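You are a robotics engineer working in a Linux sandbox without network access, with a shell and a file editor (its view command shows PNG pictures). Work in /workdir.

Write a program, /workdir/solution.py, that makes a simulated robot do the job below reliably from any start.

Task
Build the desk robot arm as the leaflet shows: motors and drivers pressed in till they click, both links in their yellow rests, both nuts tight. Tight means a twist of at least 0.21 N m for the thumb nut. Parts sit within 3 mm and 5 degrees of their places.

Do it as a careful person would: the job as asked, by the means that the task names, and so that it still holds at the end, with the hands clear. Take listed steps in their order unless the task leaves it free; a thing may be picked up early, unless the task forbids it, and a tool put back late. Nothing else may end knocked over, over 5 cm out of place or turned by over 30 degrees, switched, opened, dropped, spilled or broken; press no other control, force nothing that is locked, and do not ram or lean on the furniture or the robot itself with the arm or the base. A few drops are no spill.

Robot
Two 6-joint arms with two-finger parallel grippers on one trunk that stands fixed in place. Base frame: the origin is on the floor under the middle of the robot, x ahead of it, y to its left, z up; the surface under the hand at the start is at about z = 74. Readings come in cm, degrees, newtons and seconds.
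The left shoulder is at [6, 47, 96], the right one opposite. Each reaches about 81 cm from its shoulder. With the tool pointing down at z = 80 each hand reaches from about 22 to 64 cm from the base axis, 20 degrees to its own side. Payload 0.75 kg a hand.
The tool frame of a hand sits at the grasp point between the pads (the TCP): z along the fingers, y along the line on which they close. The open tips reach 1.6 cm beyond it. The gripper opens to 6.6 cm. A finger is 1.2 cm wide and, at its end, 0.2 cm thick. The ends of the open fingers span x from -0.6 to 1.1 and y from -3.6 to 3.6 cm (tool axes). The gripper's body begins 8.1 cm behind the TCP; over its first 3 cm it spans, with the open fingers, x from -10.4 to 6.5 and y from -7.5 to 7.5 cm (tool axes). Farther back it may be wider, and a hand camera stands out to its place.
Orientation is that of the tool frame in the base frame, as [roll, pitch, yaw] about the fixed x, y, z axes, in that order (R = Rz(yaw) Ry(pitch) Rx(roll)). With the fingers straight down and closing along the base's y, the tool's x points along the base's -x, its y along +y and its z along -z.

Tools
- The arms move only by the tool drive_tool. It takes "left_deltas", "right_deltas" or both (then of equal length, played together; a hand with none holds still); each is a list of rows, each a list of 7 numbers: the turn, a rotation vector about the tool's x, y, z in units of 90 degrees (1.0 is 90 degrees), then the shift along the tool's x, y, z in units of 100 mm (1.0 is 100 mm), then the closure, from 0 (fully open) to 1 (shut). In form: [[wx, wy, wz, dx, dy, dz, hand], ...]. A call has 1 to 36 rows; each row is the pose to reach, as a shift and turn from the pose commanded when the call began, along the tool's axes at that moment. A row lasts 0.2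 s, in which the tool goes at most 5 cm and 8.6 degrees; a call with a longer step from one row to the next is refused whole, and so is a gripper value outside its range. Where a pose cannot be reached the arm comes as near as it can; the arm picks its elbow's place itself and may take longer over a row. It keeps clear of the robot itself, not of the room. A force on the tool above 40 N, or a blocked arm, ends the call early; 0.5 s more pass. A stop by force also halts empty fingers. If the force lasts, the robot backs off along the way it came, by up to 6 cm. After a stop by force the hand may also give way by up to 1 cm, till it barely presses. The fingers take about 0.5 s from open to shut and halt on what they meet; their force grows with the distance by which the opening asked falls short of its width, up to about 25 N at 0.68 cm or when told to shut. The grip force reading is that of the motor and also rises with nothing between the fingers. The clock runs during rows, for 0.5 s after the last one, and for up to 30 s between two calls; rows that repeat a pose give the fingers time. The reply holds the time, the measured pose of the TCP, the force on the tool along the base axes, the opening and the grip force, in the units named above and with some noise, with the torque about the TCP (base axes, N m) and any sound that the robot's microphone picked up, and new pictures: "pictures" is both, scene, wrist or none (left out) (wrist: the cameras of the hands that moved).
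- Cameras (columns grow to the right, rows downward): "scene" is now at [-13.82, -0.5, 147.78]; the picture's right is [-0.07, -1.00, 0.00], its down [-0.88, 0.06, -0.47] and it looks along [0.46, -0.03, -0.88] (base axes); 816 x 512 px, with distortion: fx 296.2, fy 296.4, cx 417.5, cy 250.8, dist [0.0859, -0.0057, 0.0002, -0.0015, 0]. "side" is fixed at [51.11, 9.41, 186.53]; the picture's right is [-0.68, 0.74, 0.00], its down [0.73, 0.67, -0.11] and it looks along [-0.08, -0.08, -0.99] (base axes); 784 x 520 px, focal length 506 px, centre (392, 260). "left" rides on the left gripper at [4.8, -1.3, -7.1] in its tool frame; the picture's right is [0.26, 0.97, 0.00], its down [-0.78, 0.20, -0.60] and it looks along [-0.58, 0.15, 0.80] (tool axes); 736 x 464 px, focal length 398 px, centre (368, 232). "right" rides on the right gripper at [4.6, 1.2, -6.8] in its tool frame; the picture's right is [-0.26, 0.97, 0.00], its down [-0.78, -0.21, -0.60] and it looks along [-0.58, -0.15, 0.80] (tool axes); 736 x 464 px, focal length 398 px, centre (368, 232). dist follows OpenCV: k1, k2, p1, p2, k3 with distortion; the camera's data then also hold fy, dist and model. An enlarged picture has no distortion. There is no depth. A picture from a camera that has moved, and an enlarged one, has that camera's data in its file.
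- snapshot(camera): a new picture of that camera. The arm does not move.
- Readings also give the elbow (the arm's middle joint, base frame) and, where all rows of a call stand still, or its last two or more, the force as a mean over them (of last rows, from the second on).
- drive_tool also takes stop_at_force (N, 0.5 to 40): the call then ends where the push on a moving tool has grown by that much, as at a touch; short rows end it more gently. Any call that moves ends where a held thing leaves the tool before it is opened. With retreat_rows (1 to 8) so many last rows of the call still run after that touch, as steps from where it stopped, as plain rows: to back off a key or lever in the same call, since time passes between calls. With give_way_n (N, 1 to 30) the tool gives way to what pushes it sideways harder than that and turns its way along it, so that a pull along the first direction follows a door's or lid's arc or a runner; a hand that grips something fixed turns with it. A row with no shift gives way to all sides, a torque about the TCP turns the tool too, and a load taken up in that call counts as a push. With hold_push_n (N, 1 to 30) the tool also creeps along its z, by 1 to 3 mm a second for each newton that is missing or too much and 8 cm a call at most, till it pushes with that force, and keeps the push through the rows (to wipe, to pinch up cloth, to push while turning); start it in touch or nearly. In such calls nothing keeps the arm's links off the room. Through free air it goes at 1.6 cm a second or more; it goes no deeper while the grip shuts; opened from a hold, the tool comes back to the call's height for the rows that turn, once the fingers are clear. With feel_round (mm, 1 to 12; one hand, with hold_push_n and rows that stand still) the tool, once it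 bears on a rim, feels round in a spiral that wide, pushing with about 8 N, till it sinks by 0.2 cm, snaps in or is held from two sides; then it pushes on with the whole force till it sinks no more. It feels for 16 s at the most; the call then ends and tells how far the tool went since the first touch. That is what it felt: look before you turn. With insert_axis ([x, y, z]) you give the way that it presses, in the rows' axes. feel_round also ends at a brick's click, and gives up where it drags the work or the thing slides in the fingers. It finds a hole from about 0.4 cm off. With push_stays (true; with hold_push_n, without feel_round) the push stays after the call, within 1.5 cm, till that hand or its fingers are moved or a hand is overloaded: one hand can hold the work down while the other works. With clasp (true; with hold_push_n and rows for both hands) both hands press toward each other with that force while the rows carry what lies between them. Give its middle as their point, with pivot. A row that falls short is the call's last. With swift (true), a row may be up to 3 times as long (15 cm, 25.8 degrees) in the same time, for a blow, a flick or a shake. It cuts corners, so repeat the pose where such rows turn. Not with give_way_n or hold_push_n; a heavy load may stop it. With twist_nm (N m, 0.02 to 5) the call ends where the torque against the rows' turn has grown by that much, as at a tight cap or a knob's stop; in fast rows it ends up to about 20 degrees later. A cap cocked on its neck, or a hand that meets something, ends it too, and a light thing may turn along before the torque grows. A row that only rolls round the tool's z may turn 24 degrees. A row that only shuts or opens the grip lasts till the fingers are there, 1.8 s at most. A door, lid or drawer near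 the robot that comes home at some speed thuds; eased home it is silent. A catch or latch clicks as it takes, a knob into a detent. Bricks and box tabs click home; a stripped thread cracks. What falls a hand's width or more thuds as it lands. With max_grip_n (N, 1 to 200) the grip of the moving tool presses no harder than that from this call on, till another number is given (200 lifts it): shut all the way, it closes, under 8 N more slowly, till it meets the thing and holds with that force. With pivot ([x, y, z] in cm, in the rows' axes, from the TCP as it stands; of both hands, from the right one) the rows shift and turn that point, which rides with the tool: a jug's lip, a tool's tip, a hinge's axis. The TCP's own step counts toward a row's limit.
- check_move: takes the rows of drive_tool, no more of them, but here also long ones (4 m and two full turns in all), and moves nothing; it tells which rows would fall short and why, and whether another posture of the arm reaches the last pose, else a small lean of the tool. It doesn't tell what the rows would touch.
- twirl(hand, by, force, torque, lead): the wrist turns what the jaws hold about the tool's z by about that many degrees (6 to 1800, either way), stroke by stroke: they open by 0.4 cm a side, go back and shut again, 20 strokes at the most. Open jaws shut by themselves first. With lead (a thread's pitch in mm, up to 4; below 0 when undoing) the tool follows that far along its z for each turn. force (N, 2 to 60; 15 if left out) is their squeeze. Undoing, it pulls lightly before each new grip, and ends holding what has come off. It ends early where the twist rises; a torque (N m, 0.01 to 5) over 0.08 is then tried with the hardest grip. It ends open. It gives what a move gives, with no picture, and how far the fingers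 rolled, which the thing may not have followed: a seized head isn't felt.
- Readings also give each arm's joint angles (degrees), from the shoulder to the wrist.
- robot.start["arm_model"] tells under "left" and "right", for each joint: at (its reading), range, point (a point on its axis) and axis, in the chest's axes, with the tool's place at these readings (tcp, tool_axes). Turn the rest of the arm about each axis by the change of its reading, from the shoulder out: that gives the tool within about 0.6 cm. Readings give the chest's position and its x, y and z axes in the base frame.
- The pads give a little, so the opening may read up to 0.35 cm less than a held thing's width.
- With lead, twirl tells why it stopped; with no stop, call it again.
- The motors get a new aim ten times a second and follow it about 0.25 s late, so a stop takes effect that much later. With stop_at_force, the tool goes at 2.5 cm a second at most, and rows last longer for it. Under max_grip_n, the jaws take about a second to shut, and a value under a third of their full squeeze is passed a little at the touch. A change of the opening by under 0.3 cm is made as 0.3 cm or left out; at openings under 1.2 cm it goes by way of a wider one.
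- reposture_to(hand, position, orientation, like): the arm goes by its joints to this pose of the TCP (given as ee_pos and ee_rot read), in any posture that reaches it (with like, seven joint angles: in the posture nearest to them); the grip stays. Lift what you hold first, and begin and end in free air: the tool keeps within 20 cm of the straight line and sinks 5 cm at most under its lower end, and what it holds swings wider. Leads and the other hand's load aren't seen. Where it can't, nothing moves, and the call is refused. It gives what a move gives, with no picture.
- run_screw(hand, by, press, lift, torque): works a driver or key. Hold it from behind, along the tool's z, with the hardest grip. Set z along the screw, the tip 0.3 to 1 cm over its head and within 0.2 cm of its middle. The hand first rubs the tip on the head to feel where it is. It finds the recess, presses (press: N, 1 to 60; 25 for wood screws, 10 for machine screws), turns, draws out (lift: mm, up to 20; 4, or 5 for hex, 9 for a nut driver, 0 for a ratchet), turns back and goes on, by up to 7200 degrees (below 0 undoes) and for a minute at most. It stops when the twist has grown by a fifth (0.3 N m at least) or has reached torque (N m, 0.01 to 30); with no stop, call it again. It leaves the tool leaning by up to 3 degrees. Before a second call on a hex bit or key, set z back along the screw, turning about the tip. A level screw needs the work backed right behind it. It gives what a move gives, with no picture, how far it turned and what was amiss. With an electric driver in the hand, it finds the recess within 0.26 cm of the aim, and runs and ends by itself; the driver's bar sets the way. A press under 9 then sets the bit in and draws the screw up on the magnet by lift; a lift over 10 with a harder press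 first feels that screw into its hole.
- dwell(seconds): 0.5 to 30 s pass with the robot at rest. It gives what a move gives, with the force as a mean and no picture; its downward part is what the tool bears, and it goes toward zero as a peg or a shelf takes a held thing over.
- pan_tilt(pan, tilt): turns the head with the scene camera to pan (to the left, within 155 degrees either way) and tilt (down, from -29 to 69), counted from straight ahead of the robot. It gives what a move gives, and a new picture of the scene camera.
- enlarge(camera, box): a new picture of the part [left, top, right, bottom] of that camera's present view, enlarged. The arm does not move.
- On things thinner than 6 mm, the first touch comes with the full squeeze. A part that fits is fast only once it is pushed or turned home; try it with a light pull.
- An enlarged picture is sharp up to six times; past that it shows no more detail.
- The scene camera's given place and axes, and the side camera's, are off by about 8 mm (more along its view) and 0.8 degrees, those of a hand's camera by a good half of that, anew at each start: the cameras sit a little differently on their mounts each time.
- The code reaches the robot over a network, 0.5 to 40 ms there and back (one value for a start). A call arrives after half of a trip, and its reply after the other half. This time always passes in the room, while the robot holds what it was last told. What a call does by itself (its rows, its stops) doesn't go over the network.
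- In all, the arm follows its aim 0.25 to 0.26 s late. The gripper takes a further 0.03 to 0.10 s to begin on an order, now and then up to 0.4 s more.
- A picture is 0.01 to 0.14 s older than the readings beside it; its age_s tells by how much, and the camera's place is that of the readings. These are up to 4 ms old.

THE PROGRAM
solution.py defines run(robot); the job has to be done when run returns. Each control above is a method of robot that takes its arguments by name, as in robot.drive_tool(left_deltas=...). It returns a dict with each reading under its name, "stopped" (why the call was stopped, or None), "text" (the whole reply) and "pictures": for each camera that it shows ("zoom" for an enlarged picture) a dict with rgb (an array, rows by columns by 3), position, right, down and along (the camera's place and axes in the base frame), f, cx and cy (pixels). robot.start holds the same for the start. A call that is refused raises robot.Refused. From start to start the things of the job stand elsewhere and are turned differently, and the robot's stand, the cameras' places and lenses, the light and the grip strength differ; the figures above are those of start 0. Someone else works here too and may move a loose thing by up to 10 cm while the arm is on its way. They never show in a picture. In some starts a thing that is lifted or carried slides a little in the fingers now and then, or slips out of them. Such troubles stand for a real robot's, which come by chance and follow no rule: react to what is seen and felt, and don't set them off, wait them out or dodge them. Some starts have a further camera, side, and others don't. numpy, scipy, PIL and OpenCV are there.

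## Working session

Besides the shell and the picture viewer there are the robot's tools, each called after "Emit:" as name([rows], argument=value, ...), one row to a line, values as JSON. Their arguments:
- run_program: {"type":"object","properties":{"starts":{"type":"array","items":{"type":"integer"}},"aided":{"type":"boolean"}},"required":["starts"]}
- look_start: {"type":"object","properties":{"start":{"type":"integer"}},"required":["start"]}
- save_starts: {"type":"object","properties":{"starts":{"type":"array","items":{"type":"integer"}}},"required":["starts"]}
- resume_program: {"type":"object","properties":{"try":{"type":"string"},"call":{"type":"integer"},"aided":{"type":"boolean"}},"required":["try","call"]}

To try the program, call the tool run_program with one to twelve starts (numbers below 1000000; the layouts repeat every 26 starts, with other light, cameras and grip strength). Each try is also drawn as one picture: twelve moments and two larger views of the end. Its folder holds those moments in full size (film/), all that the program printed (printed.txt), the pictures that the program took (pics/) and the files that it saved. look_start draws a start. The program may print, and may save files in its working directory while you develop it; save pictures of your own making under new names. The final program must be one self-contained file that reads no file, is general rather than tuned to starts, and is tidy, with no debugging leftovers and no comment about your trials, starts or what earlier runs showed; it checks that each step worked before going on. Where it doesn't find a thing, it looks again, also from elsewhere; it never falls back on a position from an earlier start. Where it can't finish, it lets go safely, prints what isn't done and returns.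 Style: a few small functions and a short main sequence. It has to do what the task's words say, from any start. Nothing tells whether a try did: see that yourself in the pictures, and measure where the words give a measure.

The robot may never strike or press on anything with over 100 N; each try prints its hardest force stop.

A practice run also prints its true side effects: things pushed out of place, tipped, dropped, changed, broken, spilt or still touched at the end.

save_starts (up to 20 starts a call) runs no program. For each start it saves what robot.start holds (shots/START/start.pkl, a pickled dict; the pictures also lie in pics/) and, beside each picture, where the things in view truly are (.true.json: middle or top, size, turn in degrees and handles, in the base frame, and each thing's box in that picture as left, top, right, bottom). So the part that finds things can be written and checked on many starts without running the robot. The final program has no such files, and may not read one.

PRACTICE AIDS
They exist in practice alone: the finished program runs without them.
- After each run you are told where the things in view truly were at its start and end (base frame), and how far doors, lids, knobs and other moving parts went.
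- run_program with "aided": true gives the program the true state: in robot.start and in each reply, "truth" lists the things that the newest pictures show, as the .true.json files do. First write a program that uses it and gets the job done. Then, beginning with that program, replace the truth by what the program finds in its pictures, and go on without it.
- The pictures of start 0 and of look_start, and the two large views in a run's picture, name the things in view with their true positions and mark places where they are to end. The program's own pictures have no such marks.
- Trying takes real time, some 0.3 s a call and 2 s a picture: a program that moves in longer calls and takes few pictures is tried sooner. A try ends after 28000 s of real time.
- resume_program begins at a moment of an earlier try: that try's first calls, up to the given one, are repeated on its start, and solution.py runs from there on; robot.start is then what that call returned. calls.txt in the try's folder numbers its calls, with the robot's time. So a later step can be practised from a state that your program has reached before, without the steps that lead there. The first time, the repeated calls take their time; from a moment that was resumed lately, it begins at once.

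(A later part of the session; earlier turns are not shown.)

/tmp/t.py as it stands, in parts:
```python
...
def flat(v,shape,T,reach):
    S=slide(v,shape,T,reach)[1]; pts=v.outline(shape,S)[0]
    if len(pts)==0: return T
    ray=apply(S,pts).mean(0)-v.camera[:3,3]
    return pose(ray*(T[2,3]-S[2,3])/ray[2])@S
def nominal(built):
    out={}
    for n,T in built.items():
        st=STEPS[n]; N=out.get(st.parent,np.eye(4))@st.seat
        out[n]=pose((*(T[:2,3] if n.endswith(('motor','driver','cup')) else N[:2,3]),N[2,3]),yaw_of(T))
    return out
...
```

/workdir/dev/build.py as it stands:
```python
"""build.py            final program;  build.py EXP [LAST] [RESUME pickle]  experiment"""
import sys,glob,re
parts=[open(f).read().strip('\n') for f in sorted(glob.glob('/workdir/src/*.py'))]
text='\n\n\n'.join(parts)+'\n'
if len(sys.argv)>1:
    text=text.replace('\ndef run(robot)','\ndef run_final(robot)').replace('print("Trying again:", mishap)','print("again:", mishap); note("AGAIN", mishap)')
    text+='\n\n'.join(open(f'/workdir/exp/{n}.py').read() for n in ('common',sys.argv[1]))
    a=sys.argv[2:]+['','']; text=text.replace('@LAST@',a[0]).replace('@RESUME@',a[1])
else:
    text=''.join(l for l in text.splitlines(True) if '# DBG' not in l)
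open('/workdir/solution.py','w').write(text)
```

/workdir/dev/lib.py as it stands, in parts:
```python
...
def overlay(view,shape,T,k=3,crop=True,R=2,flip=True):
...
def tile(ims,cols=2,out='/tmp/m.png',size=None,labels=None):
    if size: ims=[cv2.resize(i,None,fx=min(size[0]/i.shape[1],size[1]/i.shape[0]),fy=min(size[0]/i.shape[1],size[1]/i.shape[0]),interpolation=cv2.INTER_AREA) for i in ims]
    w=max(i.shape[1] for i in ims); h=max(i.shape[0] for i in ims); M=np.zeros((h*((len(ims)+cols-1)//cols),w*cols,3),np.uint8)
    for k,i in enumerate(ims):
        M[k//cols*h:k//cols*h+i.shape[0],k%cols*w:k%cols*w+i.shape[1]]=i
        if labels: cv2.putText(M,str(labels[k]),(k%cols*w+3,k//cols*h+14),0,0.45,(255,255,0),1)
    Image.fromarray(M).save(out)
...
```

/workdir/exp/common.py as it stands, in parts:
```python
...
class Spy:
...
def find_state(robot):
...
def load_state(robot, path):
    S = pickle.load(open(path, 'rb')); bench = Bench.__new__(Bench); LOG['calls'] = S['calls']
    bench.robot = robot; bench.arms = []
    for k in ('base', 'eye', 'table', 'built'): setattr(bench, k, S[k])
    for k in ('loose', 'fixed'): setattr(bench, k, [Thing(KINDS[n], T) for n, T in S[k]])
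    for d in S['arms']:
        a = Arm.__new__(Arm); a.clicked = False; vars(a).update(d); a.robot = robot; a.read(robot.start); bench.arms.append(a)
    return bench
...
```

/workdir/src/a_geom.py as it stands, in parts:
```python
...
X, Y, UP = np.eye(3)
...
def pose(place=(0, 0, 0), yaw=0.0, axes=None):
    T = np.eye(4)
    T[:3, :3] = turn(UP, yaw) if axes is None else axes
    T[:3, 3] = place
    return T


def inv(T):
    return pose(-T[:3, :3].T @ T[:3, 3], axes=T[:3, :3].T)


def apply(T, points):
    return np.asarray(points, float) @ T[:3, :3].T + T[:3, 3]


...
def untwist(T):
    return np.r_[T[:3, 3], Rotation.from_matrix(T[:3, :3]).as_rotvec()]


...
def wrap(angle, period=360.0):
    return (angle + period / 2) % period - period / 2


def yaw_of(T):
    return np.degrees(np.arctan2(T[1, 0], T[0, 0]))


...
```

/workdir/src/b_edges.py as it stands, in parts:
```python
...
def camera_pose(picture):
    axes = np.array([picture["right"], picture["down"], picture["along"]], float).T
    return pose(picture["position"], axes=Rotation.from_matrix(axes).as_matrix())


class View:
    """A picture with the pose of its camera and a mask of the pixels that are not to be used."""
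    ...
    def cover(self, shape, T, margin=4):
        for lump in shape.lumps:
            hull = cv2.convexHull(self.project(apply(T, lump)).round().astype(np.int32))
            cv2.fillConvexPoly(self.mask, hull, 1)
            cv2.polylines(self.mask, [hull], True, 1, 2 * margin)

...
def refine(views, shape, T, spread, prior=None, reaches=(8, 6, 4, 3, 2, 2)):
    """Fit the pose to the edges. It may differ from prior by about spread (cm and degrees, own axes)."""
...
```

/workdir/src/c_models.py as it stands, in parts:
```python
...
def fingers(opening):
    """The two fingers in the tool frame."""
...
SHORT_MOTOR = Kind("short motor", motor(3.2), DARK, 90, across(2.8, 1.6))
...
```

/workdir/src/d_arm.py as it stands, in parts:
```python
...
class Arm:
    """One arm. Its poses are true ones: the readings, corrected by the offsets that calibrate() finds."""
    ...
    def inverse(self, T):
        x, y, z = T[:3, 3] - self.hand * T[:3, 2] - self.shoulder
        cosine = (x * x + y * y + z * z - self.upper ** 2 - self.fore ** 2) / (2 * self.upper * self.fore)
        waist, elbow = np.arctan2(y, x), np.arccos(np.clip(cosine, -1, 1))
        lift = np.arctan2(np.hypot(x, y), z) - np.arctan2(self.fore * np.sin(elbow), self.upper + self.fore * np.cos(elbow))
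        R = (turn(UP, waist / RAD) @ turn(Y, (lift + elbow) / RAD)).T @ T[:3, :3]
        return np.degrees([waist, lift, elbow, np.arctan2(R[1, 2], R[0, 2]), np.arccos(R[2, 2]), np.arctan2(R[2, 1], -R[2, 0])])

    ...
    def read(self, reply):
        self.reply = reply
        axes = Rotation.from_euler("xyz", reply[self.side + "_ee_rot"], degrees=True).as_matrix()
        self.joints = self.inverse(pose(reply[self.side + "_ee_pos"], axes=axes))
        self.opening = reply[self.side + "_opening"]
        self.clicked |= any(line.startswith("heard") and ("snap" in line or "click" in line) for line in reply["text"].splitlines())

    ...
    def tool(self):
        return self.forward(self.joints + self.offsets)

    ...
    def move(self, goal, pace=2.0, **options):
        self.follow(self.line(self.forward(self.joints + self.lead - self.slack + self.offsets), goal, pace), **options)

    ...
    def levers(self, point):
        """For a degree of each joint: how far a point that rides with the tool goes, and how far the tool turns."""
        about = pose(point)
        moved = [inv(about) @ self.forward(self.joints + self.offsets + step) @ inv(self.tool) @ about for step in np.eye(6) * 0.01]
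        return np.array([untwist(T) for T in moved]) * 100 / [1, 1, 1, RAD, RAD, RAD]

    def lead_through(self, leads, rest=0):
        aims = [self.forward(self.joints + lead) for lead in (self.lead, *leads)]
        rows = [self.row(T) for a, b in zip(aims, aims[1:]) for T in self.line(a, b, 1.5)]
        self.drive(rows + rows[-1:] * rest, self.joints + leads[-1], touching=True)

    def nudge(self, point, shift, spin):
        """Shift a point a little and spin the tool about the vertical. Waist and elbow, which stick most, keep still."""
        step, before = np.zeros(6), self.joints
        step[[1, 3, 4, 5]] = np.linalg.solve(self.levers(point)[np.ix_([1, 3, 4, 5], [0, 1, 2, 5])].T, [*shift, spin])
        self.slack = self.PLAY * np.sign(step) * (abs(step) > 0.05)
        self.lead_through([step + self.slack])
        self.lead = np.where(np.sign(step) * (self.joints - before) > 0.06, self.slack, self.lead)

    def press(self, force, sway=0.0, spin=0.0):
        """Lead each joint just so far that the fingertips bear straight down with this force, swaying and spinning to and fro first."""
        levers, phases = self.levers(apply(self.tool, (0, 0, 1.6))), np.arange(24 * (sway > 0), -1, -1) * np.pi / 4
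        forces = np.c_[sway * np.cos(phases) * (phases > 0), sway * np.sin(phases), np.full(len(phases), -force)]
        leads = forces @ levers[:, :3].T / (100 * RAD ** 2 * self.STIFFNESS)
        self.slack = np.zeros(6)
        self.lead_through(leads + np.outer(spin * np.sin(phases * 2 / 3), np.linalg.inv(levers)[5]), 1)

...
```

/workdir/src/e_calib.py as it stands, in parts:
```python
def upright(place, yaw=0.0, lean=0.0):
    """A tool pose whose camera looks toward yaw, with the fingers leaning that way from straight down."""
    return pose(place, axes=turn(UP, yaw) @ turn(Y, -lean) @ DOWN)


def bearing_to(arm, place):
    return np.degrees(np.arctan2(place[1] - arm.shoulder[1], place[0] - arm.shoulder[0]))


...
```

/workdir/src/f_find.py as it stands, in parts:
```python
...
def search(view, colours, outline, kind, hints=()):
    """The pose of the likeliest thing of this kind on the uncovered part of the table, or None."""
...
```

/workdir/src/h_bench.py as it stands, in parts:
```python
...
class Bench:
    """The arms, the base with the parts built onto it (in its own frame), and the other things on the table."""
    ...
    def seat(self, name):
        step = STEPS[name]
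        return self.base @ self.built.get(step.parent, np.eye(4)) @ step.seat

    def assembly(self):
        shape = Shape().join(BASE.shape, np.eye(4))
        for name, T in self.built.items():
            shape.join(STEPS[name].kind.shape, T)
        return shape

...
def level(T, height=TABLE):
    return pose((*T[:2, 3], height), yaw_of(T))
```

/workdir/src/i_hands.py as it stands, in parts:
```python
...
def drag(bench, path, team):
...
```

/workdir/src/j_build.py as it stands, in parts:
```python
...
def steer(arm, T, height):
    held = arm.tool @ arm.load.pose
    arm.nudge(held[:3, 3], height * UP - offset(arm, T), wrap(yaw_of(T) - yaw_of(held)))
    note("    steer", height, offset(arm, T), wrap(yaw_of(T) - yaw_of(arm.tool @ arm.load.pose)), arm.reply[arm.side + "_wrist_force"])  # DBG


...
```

```bash
cd /workdir; cat > /tmp/t2.py <<'E'
exec(open('/tmp/t.py').read().split("for run,lo")[0])
run='023_start10'; S=pickle.load(open(f'runs/{run}/state_short_motor.pkl','rb')); ims=[]
N=nominal(S['built'])
for k,T in S['built'].items(): print(k,untwist(inv(N[k])@T)*[1,1,1,57,57,57], yaw_of(T))
for n in (901,):
    f=f'runs/{run}/pics/{n}_right.json'; p=json.load(open(f)); p['rgb']=np.array(Image.open(f[:-5]+'.png').convert('RGB'))
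    a=Arm.__new__(Arm); vars(a).update(S['arms'][1]); a.joints=a.inverse(camera_pose(p)@inv(a.given_mount))
    b=Bench.__new__(Bench); b.built=N; b.base=level(S['base']); shape=b.assembly()
    v=View(p,a.tool@a.mount); v.cover(fingers(2.8),a.tool)
    v.cover(SHORT_MOTOR.shape,pose(apply(a.tool,(0.3,0,1.62))-UP*1.6,yaw_of(b.seat('short motor'))),4)
    fit=refine([v],shape,flat(v,shape,b.base,16),(0.5,0.5,0.003,.02,.02,2),b.base,(4,3,2,2))
    v.rgb=255*(np.clip(v.rgb,0,255)/255)**0.7
    ims.append(overlay(v,shape,fit.pose,3))
tile(ims,1)
E
python3 /tmp/t2.py
```

```text
cup [ 0.    0.    0.03  0.08 -0.48  0.  ] 134.99967979519334
first driver [ 0.    0.   -0.01  0.03 -0.26  0.  ] 179.87726239117487
second driver [ 0.    0.   -0.01 -0.44 -0.06 -0.  ] -0.7961101438593967
shoulder bearing [-0.07  0.    0.1  -0.04 -0.36 -0.  ] 150.00025721242798
tall motor [ 0.    0.   -0.05 -0.1  -0.68 -0.  ] -0.06614176218953068
shoulder small gear [-0.05  0.07 -0.03 -0.39 -0.21 -0.  ] 45.512173494366735
shoulder large gear [-6.98  5.68  4.78  0.26  0.31 -0.  ] 58.33037800536831
shoulder nut [-8.79  1.72  4.72  0.46 -0.08  0.  ] 30.164306966578213
upper link [ 0.03 -0.01 -0.02 -0.05 -0.1  -0.  ] 30.077276086020078
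elbow bearing [-0.13 -0.01 -0.04  0.05  0.26 -0.  ] 135.0771001061327
```

View /tmp/m.png

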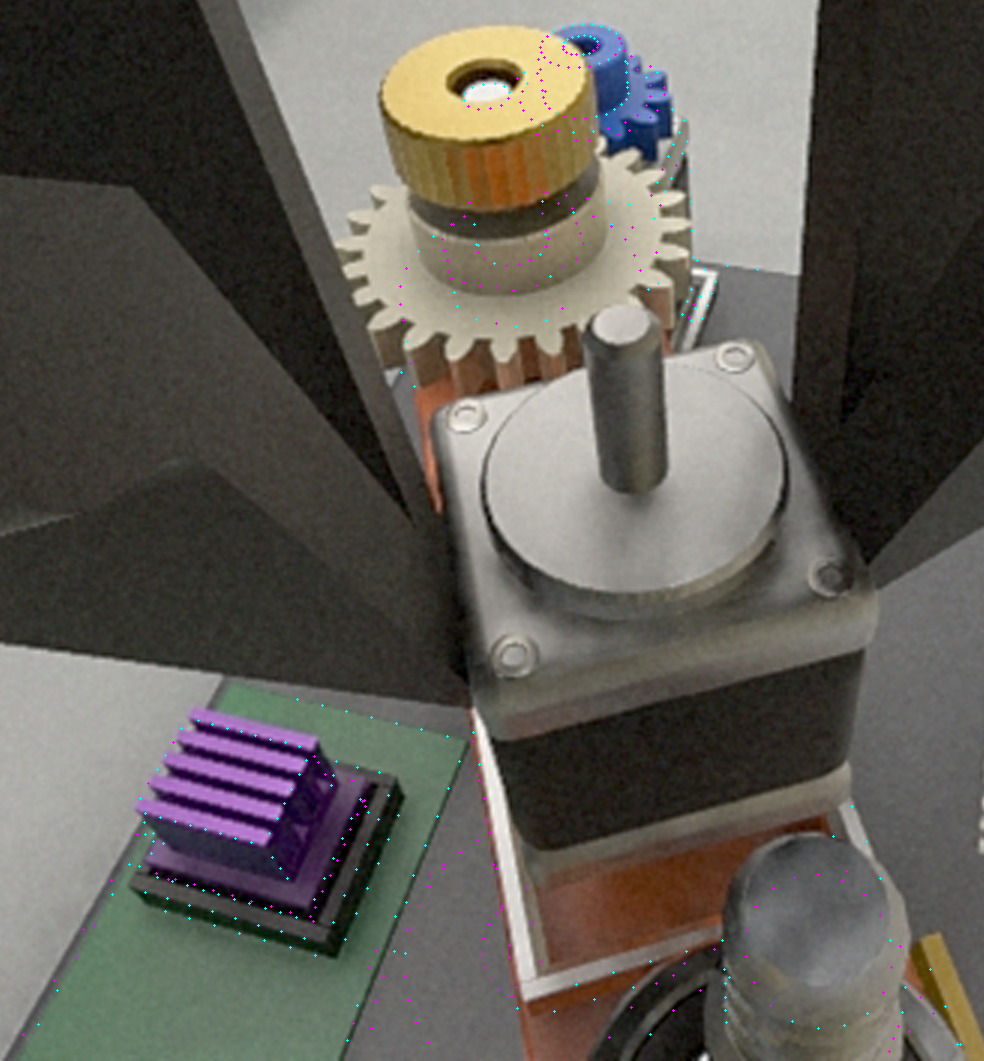

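```bash
cd /workdir; sed -i 's/for n,T in built.items():/for n,T in ((n,built[n]) for n in STEPS if n in built):/' /tmp/t.py; sed -i "s/for run,lo,hi,name in (.*/for run,lo,hi,name in (('023_start10',840,1110,'short motor'),('021_start7',530,800,'shoulder large gear')):/" /tmp/t.py; python3 /tmp/t.py | grep '(1,'; python3 /tmp/t2.py
```

```text
   (1, 'old') 23 [-0.1  -0.14 -0.05] [0.02 0.07 0.05]
   (1, 'scan0.02') 23 [-0.1  -0.16 -0.05] [0.03 0.08 0.06]
   (1, 'fix0.02') 23 [-0.12 -0.08 -0.1 ] [0.02 0.05 0.  ]
   (1, 'sc0.02') 23 [0.33 0.36 0.41 0.42 0.41 0.42 0.4  0.37 0.34] 
   (1, 'scan0.15') 23 [-0.1  -0.16 -0.05] [0.03 0.08 0.07]
   (1, 'fix0.15') 23 [-0.12 -0.09 -0.1 ] [0.02 0.05 0.  ]
   (1, 'sc0.15') 23 [0.35 0.41 0.43 0.44 0.44 0.43 0.43 0.38 0.35] 
   (1, 'old') 16 [-0.2  -0.14 -0.04] [0.02 0.03 0.03]
   (1, 'scan0.02') 16 [-0.21 -0.14 -0.03] [0.01 0.03 0.02]
   (1, 'fix0.02') 16 [-0.19 -0.16 -0.1 ] [0.01 0.03 0.  ]
   (1, 'sc0.02') 16 [0.4  0.45 0.48 0.5  0.53 0.53 0.47 0.4  0.36] 
   (1, 'scan0.15') 16 [-0.21 -0.14 -0.03] [0.02 0.03 0.03]
   (1, 'fix0.15') 16 [-0.19 -0.15 -0.11] [0.02 0.03 0.01]
   (1, 'sc0.15') 16 [0.42 0.46 0.48 0.51 0.55 0.55 0.48 0.43 0.37] 
cup [ 0.    0.    0.03  0.08 -0.48  0.  ] 134.99967979519334
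first driver [ 0.    0.   -0.01  0.03 -0.26  0.  ] 179.87726239117487
second driver [ 0.    0.   -0.01 -0.44 -0.06 -0.  ] -0.7961101438593967
shoulder bearing [-0.07  0.    0.1  -0.04 -0.36 -0.  ] 150.00025721242798
tall motor [ 0.    0.   -0.05 -0.1  -0.68 -0.  ] -0.06614176218953068
shoulder small gear [-0.05  0.07 -0.03 -0.39 -0.21 -0.  ] 45.512173494366735
shoulder large gear [ 0.03  0.02 -0.05  0.26  0.31 -0.  ] 58.33037800536831
shoulder nut [ 0.05  0.05 -0.11  0.46 -0.08  0.  ] 30.164306966578213
upper link [ 0.03 -0.01 -0.02 -0.05 -0.1  -0.  ] 30.077276086020078
elbow bearing [-0.13 -0.01 -0.04  0.05  0.26 -0.  ] 135.0771001061327
```

View /tmp/m.png

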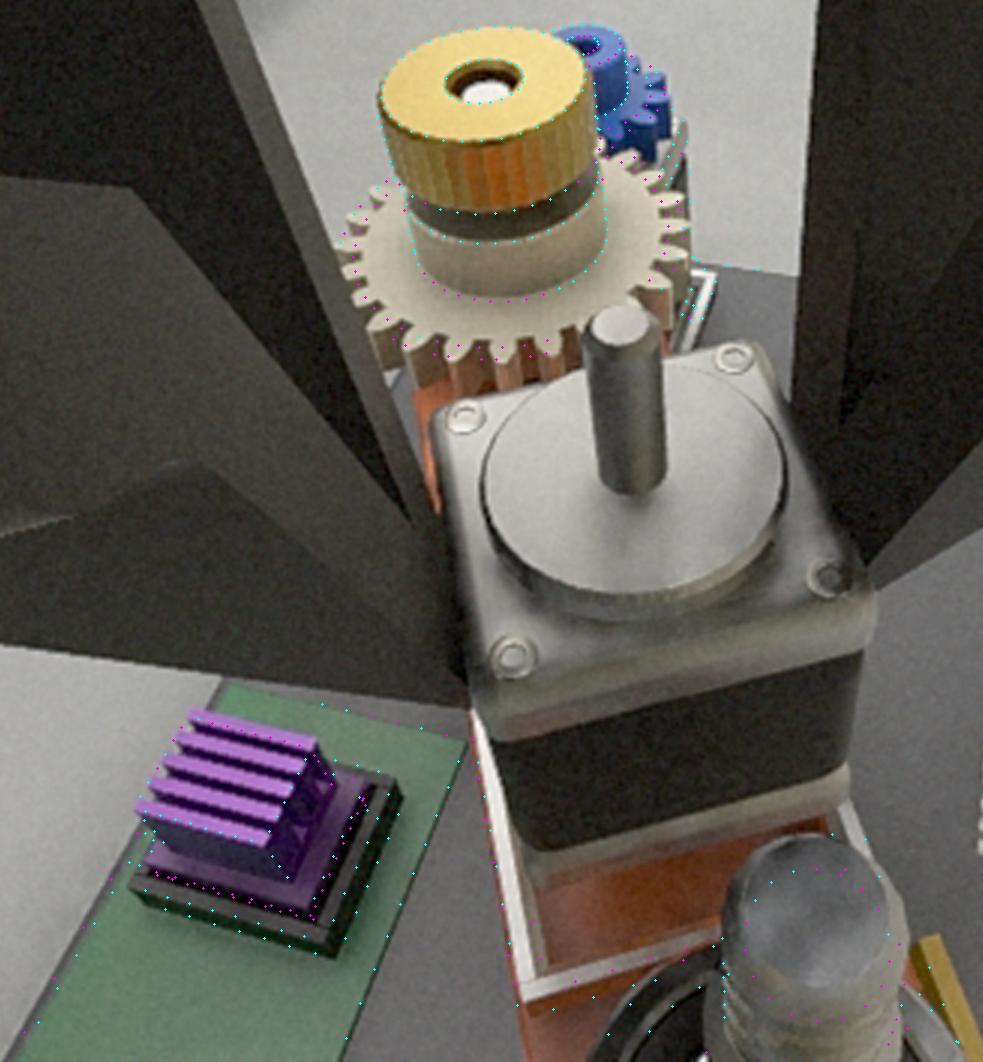

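```bash
cd /workdir; cat > exp/steer.py <<'E'
def nudge2(self, point, shift, spin, v, first):
    if v == 'A': return self.nudge(point, shift, spin)
    step, before = np.zeros(6), self.joints
    shift = np.array(shift) * ([0.6, 0.6, 1] if v == 'C' else 1); shift[2] = min(shift[2], 0)
    step[[1, 3, 4, 5]] = np.linalg.solve(self.levers(point)[np.ix_([1, 3, 4, 5], [0, 1, 2, 5])].T, [*shift, spin])
    active = np.array([0, 1, 0, 1, 1, 1], bool)
    if v == 'C':
        lead = self.lead.copy()
        if first: lead[1] = self.PLAY[1]; lead[[0, 2]] = 0
        lead[1] = min(lead[1], self.PLAY[1] + 0.1) if first else lead[1]
        return self.lead_through([lead + step])
    self.slack = self.PLAY * np.sign(step) * (abs(step) > 0.08); self.slack[1] = self.PLAY[1]
    self.lead_through([np.where(active, step + self.slack, 0 if first else self.lead)])
    want = np.where(np.sign(self.slack) * (self.joints - before) > 0.06, self.slack, np.clip(self.lead, -self.PLAY, self.PLAY))
    self.lead = self.lead + active * (0.5 if v == 'B' else 1) * (want - self.lead)
def run(robot):
    robot = Spy(robot)
    bench = load_state(robot, find_state(robot)); arm = bench.arms[0]; rng = np.random.default_rng(0); R = []
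    for k in range(44):
        v = 'ABCD'[k % 4]
        xy = ((38, 0), (32, 6))[k // 4 % 2]
        T = upright((*xy, 92), bearing_to(arm, xy) + rng.uniform(-60, 60))
        if k % 4 == 0: arm.move(pose(4 * UP) @ T)
        else: T = T0
        T0 = T
        arm.move(pose(np.r_[rng.normal(0, .1, 2), 1.3]) @ T, 0.7); arm.move(pose(1.0 * UP) @ T, 0.7); arm.move(pose(0.6 * UP) @ T, 0.7)
        tip = lambda: apply(arm.tool, (0, 0, 3)) - apply(T, (0, 0, 3))
        aim = tip()[2]; path = [tip()]
        for i in range(14):
            aside, height = np.linalg.norm(tip()[:2]), tip()[2]
            if height < -0.25 or height > aim + 0.55: break
            aim = aim - 0.2 if aside < 0.06 or aim < 0.1 else max(aim - 0.15, 0.2)
            nudge2(arm, apply(arm.tool, (0, 0, 3)), aim * UP - tip(), wrap(yaw_of(T) - yaw_of(arm.tool)), v, i == 0)
            path.append(tip())
        R.append((v, arm.joints[2], np.array(path))); arm.press(0)
    pickle.dump(R, open('steer.pkl', 'wb'))
E
python3 dev/build.py steer
```

```text
(no output)
```

Emit:
resume_program(try="022_start10", call=620)

```text
start 10: the program ran to its end; ended at 1170 s after 495 calls; force stops 0; side effects: none; picture: runs/025_start10/film.png
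truly, at the start (base frame, cm): arm base middle [43.5, -2.0, 78.7], turned -90.0 degrees; upper arm link middle [44.5, 27.5, 78.0], turned 7.0 degrees; forearm link middle [43.6, -25.1, 75.0], turned -149.0 degrees; ball bearing middle [55.3, -5.2, 74.4], turned -37.0 degrees; large gear middle [29.3, 38.3, 74.9], turned -104.0 degrees; small gear middle [23.3, -8.3, 74.8], turned -94.0 degrees; ball bearing middle [56.7, -12.3, 74.4], turned 104.0 degrees; large gear middle [30.6, -37.3, 74.9], turned 116.0 degrees; small gear middle [59.7, -39.3, 74.8], turned 130.0 degrees; suction cup middle [30.7, 29.1, 75.2], turned -78.0 degrees; guide bush middle [30.8, -5.4, 75.2], turned 51.0 degrees; lift rod middle [41.1, -40.6, 80.2], turned -124.0 degrees; tall motor middle [57.6, 22.0, 77.1], turned -104.0 degrees; short motor middle [41.2, -52.0, 76.4], turned -131.0 degrees; thumb nut middle [46.1, 37.0, 74.8], turned -13.0 degrees; motor driver middle [27.8, 2.8, 75.2], turned -120.0 degrees
truly, at the end (base frame, cm): arm base middle [38.1, 0.0, 78.7], turned -89.0 degrees; upper arm link middle [38.1, 3.3, 82.9], turned -59.0 degrees; forearm link middle [43.6, -25.1, 75.0], turned -149.0 degrees; ball bearing middle [55.3, -5.2, 74.4], turned -37.0 degrees; large gear middle [35.0, 8.5, 81.2], turned -117.0 degrees; small gear middle [34.9, 12.1, 81.2], turned 9.0 degrees; large gear middle [30.6, -37.3, 74.9], turned 116.0 degrees; small gear middle [59.7, -39.3, 74.8], turned 130.0 degrees; suction cup middle [35.9, -11.4, 76.6], turned -35.0 degrees; guide bush middle [32.7, -20.8, 75.2], turned 44.0 degrees; lift rod middle [41.1, -40.6, 80.2], turned -124.0 degrees; tall motor middle [34.9, 12.1, 78.6], turned -89.0 degrees; short motor middle [41.2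, -52.0, 76.4], turned -131.0 degrees; thumb nut middle [46.1, 37.0, 74.8], turned -13.0 degrees; motor driver middle [33.5, 1.1, 76.8], turned -89.0 degrees; thumb nut middle [58.9, -54.5, 74.8], turned 165.0 degrees
resume (np.float64(0.0), -63, '/workdir/runs/023_start10/state_shoulder_nut.pkl')
```

```bash
cd /workdir; cat > dev/t_steer.py <<'E'
import pickle,numpy as np,sys
np.set_printoptions(precision=2,suppress=True,linewidth=200)
R=pickle.load(open(sys.argv[1]+'/steer.pkl','rb'))
for v in sorted({r[0] for r in R}):
    e=[];n=[];al=[]
    for w,q,p in R:
        if w!=v: continue
        k=np.argmax(p[:,2]<0); n.append(len(p)-1); al+=list(np.linalg.norm(p[2:,:2],axis=1))
        if k==0: e.append(np.nan); continue
        t=p[k-1,2]/(p[k-1,2]-p[k,2]); e.append(np.linalg.norm((p[k-1]+(p[k]-p[k-1])*t)[:2]))
    print(v,'cross',np.array(e),'rms %.3f'%np.sqrt(np.nanmean(np.square(e))),'all rms %.3f'%np.sqrt(np.mean(np.square(al))),'calls',n)
print([round(r[1]) for r in R[::4]])
E
python3 dev/t_steer.py runs/025_start10
```

```text
A cross [ nan 0.06 0.07 0.04 0.2  0.14  nan 0.17 0.09 0.03  nan] rms 0.115 all rms 0.138 calls [4, 6, 4, 4, 6, 12, 14, 6, 6, 5, 7]
B cross [0.01 0.04 0.01 0.03 0.04 0.04 0.11 0.1  0.02 0.02 0.05] rms 0.054 all rms 0.078 calls [11, 5, 7, 7, 5, 7, 4, 7, 10, 5, 9]
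C cross [0.04 0.02 0.07 0.07 0.02 0.03 0.1  0.08 0.02 0.03 0.03] rms 0.054 all rms 0.085 calls [7, 12, 7, 8, 4, 5, 5, 7, 7, 9, 8]
D cross [ nan 0.15 0.03 0.06 0.02 0.07 0.05 0.06 0.05 0.07 0.06] rms 0.069 all rms 0.087 calls [1, 6, 5, 9, 7, 6, 10, 6, 10, 10, 8]
[21, 64, 24, 65, 25, 64, 24, 64, 23, 64, 21]
```

```bash
cd /workdir
cat dev/t_take.py; cat dev/t_plan.py; python3 - <<'E'
import json,glob
for n in range(26):
    T={}
    for f in glob.glob(f'/workdir/shots/{n}/pics/*.true.json'):
        j=json.load(open(f)); j=j if isinstance(j,list) else j.get('things',j)
        for t in j: T[t['name']]=t
    b=T['arm base']; r=T.get('lift rod')
    print(n,[round(x) for x in b['middle'][:2]],b['turn'] if 'turn' in b else b, r and [round(x) for x in r['middle'][:2]])
E
```

```text
exec(open('/workdir/dev/lib.py').read())
NAMES={'upper arm link':UPPER_LINK,'forearm link':FOREARM,'ball bearing':BEARING,'large gear':LARGE_GEAR,'small gear':SMALL_GEAR,'suction cup':CUP,'guide bush':BUSH,'lift rod':ROD,'tall motor':TALL_MOTOR,'short motor':SHORT_MOTOR,'thumb nut':NUT,'motor driver':DRIVER}
for s in range(26):
    th={(t['name'],tuple(t['centre'])):t for f in glob.glob(f'shots/{s}/pics/*.true.json') for t in json.load(open(f))['things']}
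    B=Bench(Fake(s))
    for t in th.values():
        T=pose((*t['centre'][:2],74),t['yaw'] or 0)
        if t['name']=='arm base': B.base=pose((38,0,74),90*np.sign(t['yaw'])); B0=T; continue
        k=NAMES[t['name']]; T=T@pose((-6 if k is UPPER_LINK else -5.5 if k is FOREARM else 0,0,0.4*(k is ROD)))
        if k is ROD: B.fixed.append(Thing(BLOCK,T@pose(-.4*UP)))
        B.loose.append(Thing(k,T))
    B.base=B0; out=''
    for t in B.loose:
        w=ways_to_take(B,t); c=min([h.cost for h in w.values()] or [99])
        if c>14: out+=' %s(%.0f,%.0f):%.0f/%d'%(t.kind.name,*t.pose[:2,3],c,len(w))
    print(s,out)
exec(open('/workdir/dev/lib.py').read())
arms=[Arm(Fake(0),s) for s in ('left','right')]
for B in (pose((38,0,74),-90),pose((38,-3,74),90)):
    placed={'base':B}; sh=Shape().join(BASE.shape,B).join(slab(18.5,130,9.5),pose((9.25,0,74)))
    for name,st in STEPS.items():
        t0=time.time(); T=placed[st.parent]@st.seat; ter=Terrain(sh); t1=time.time(); s=''
        for a in arms:
            H=cheapest(holds(ter,a,st.kind,T,1.0,st.entry+1.5,30 if st.kind is LARGE_GEAR else 0))
            s+=' | '+a.side[0]+' '+' '.join('%d:%.0f'%(h.lean,h.cost) for h in sorted(H.values(),key=lambda h:h.lean))
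        print(name[:14].ljust(14),s,'%.2f %.2f'%(t1-t0,time.time()-t1))
        placed[name]=T; sh.join(st.kind.shape,T)Traceback (most recent call last):
  File "<stdin>", line 8, in <module>
KeyError: 'middle'
```

```bash
cd /workdir; ls; wc -l src/*.py exp/*.py
```

```text
__pycache__
dev
exp
pics
runs
shots
solution.py
src
start0
   67 src/a_geom.py
  173 src/b_edges.py
  242 src/c_models.py
  183 src/d_arm.py
   62 src/e_calib.py
   71 src/f_find.py
   94 src/g_plan.py
   96 src/h_bench.py
  208 src/i_hands.py
  204 src/j_build.py
   59 exp/common.py
   20 exp/drag.py
   53 exp/drag2.py
   21 exp/loops.py
   20 exp/main.py
   48 exp/parts.py
   36 exp/steer.py
   34 exp/stiff.py
 1691 total
```

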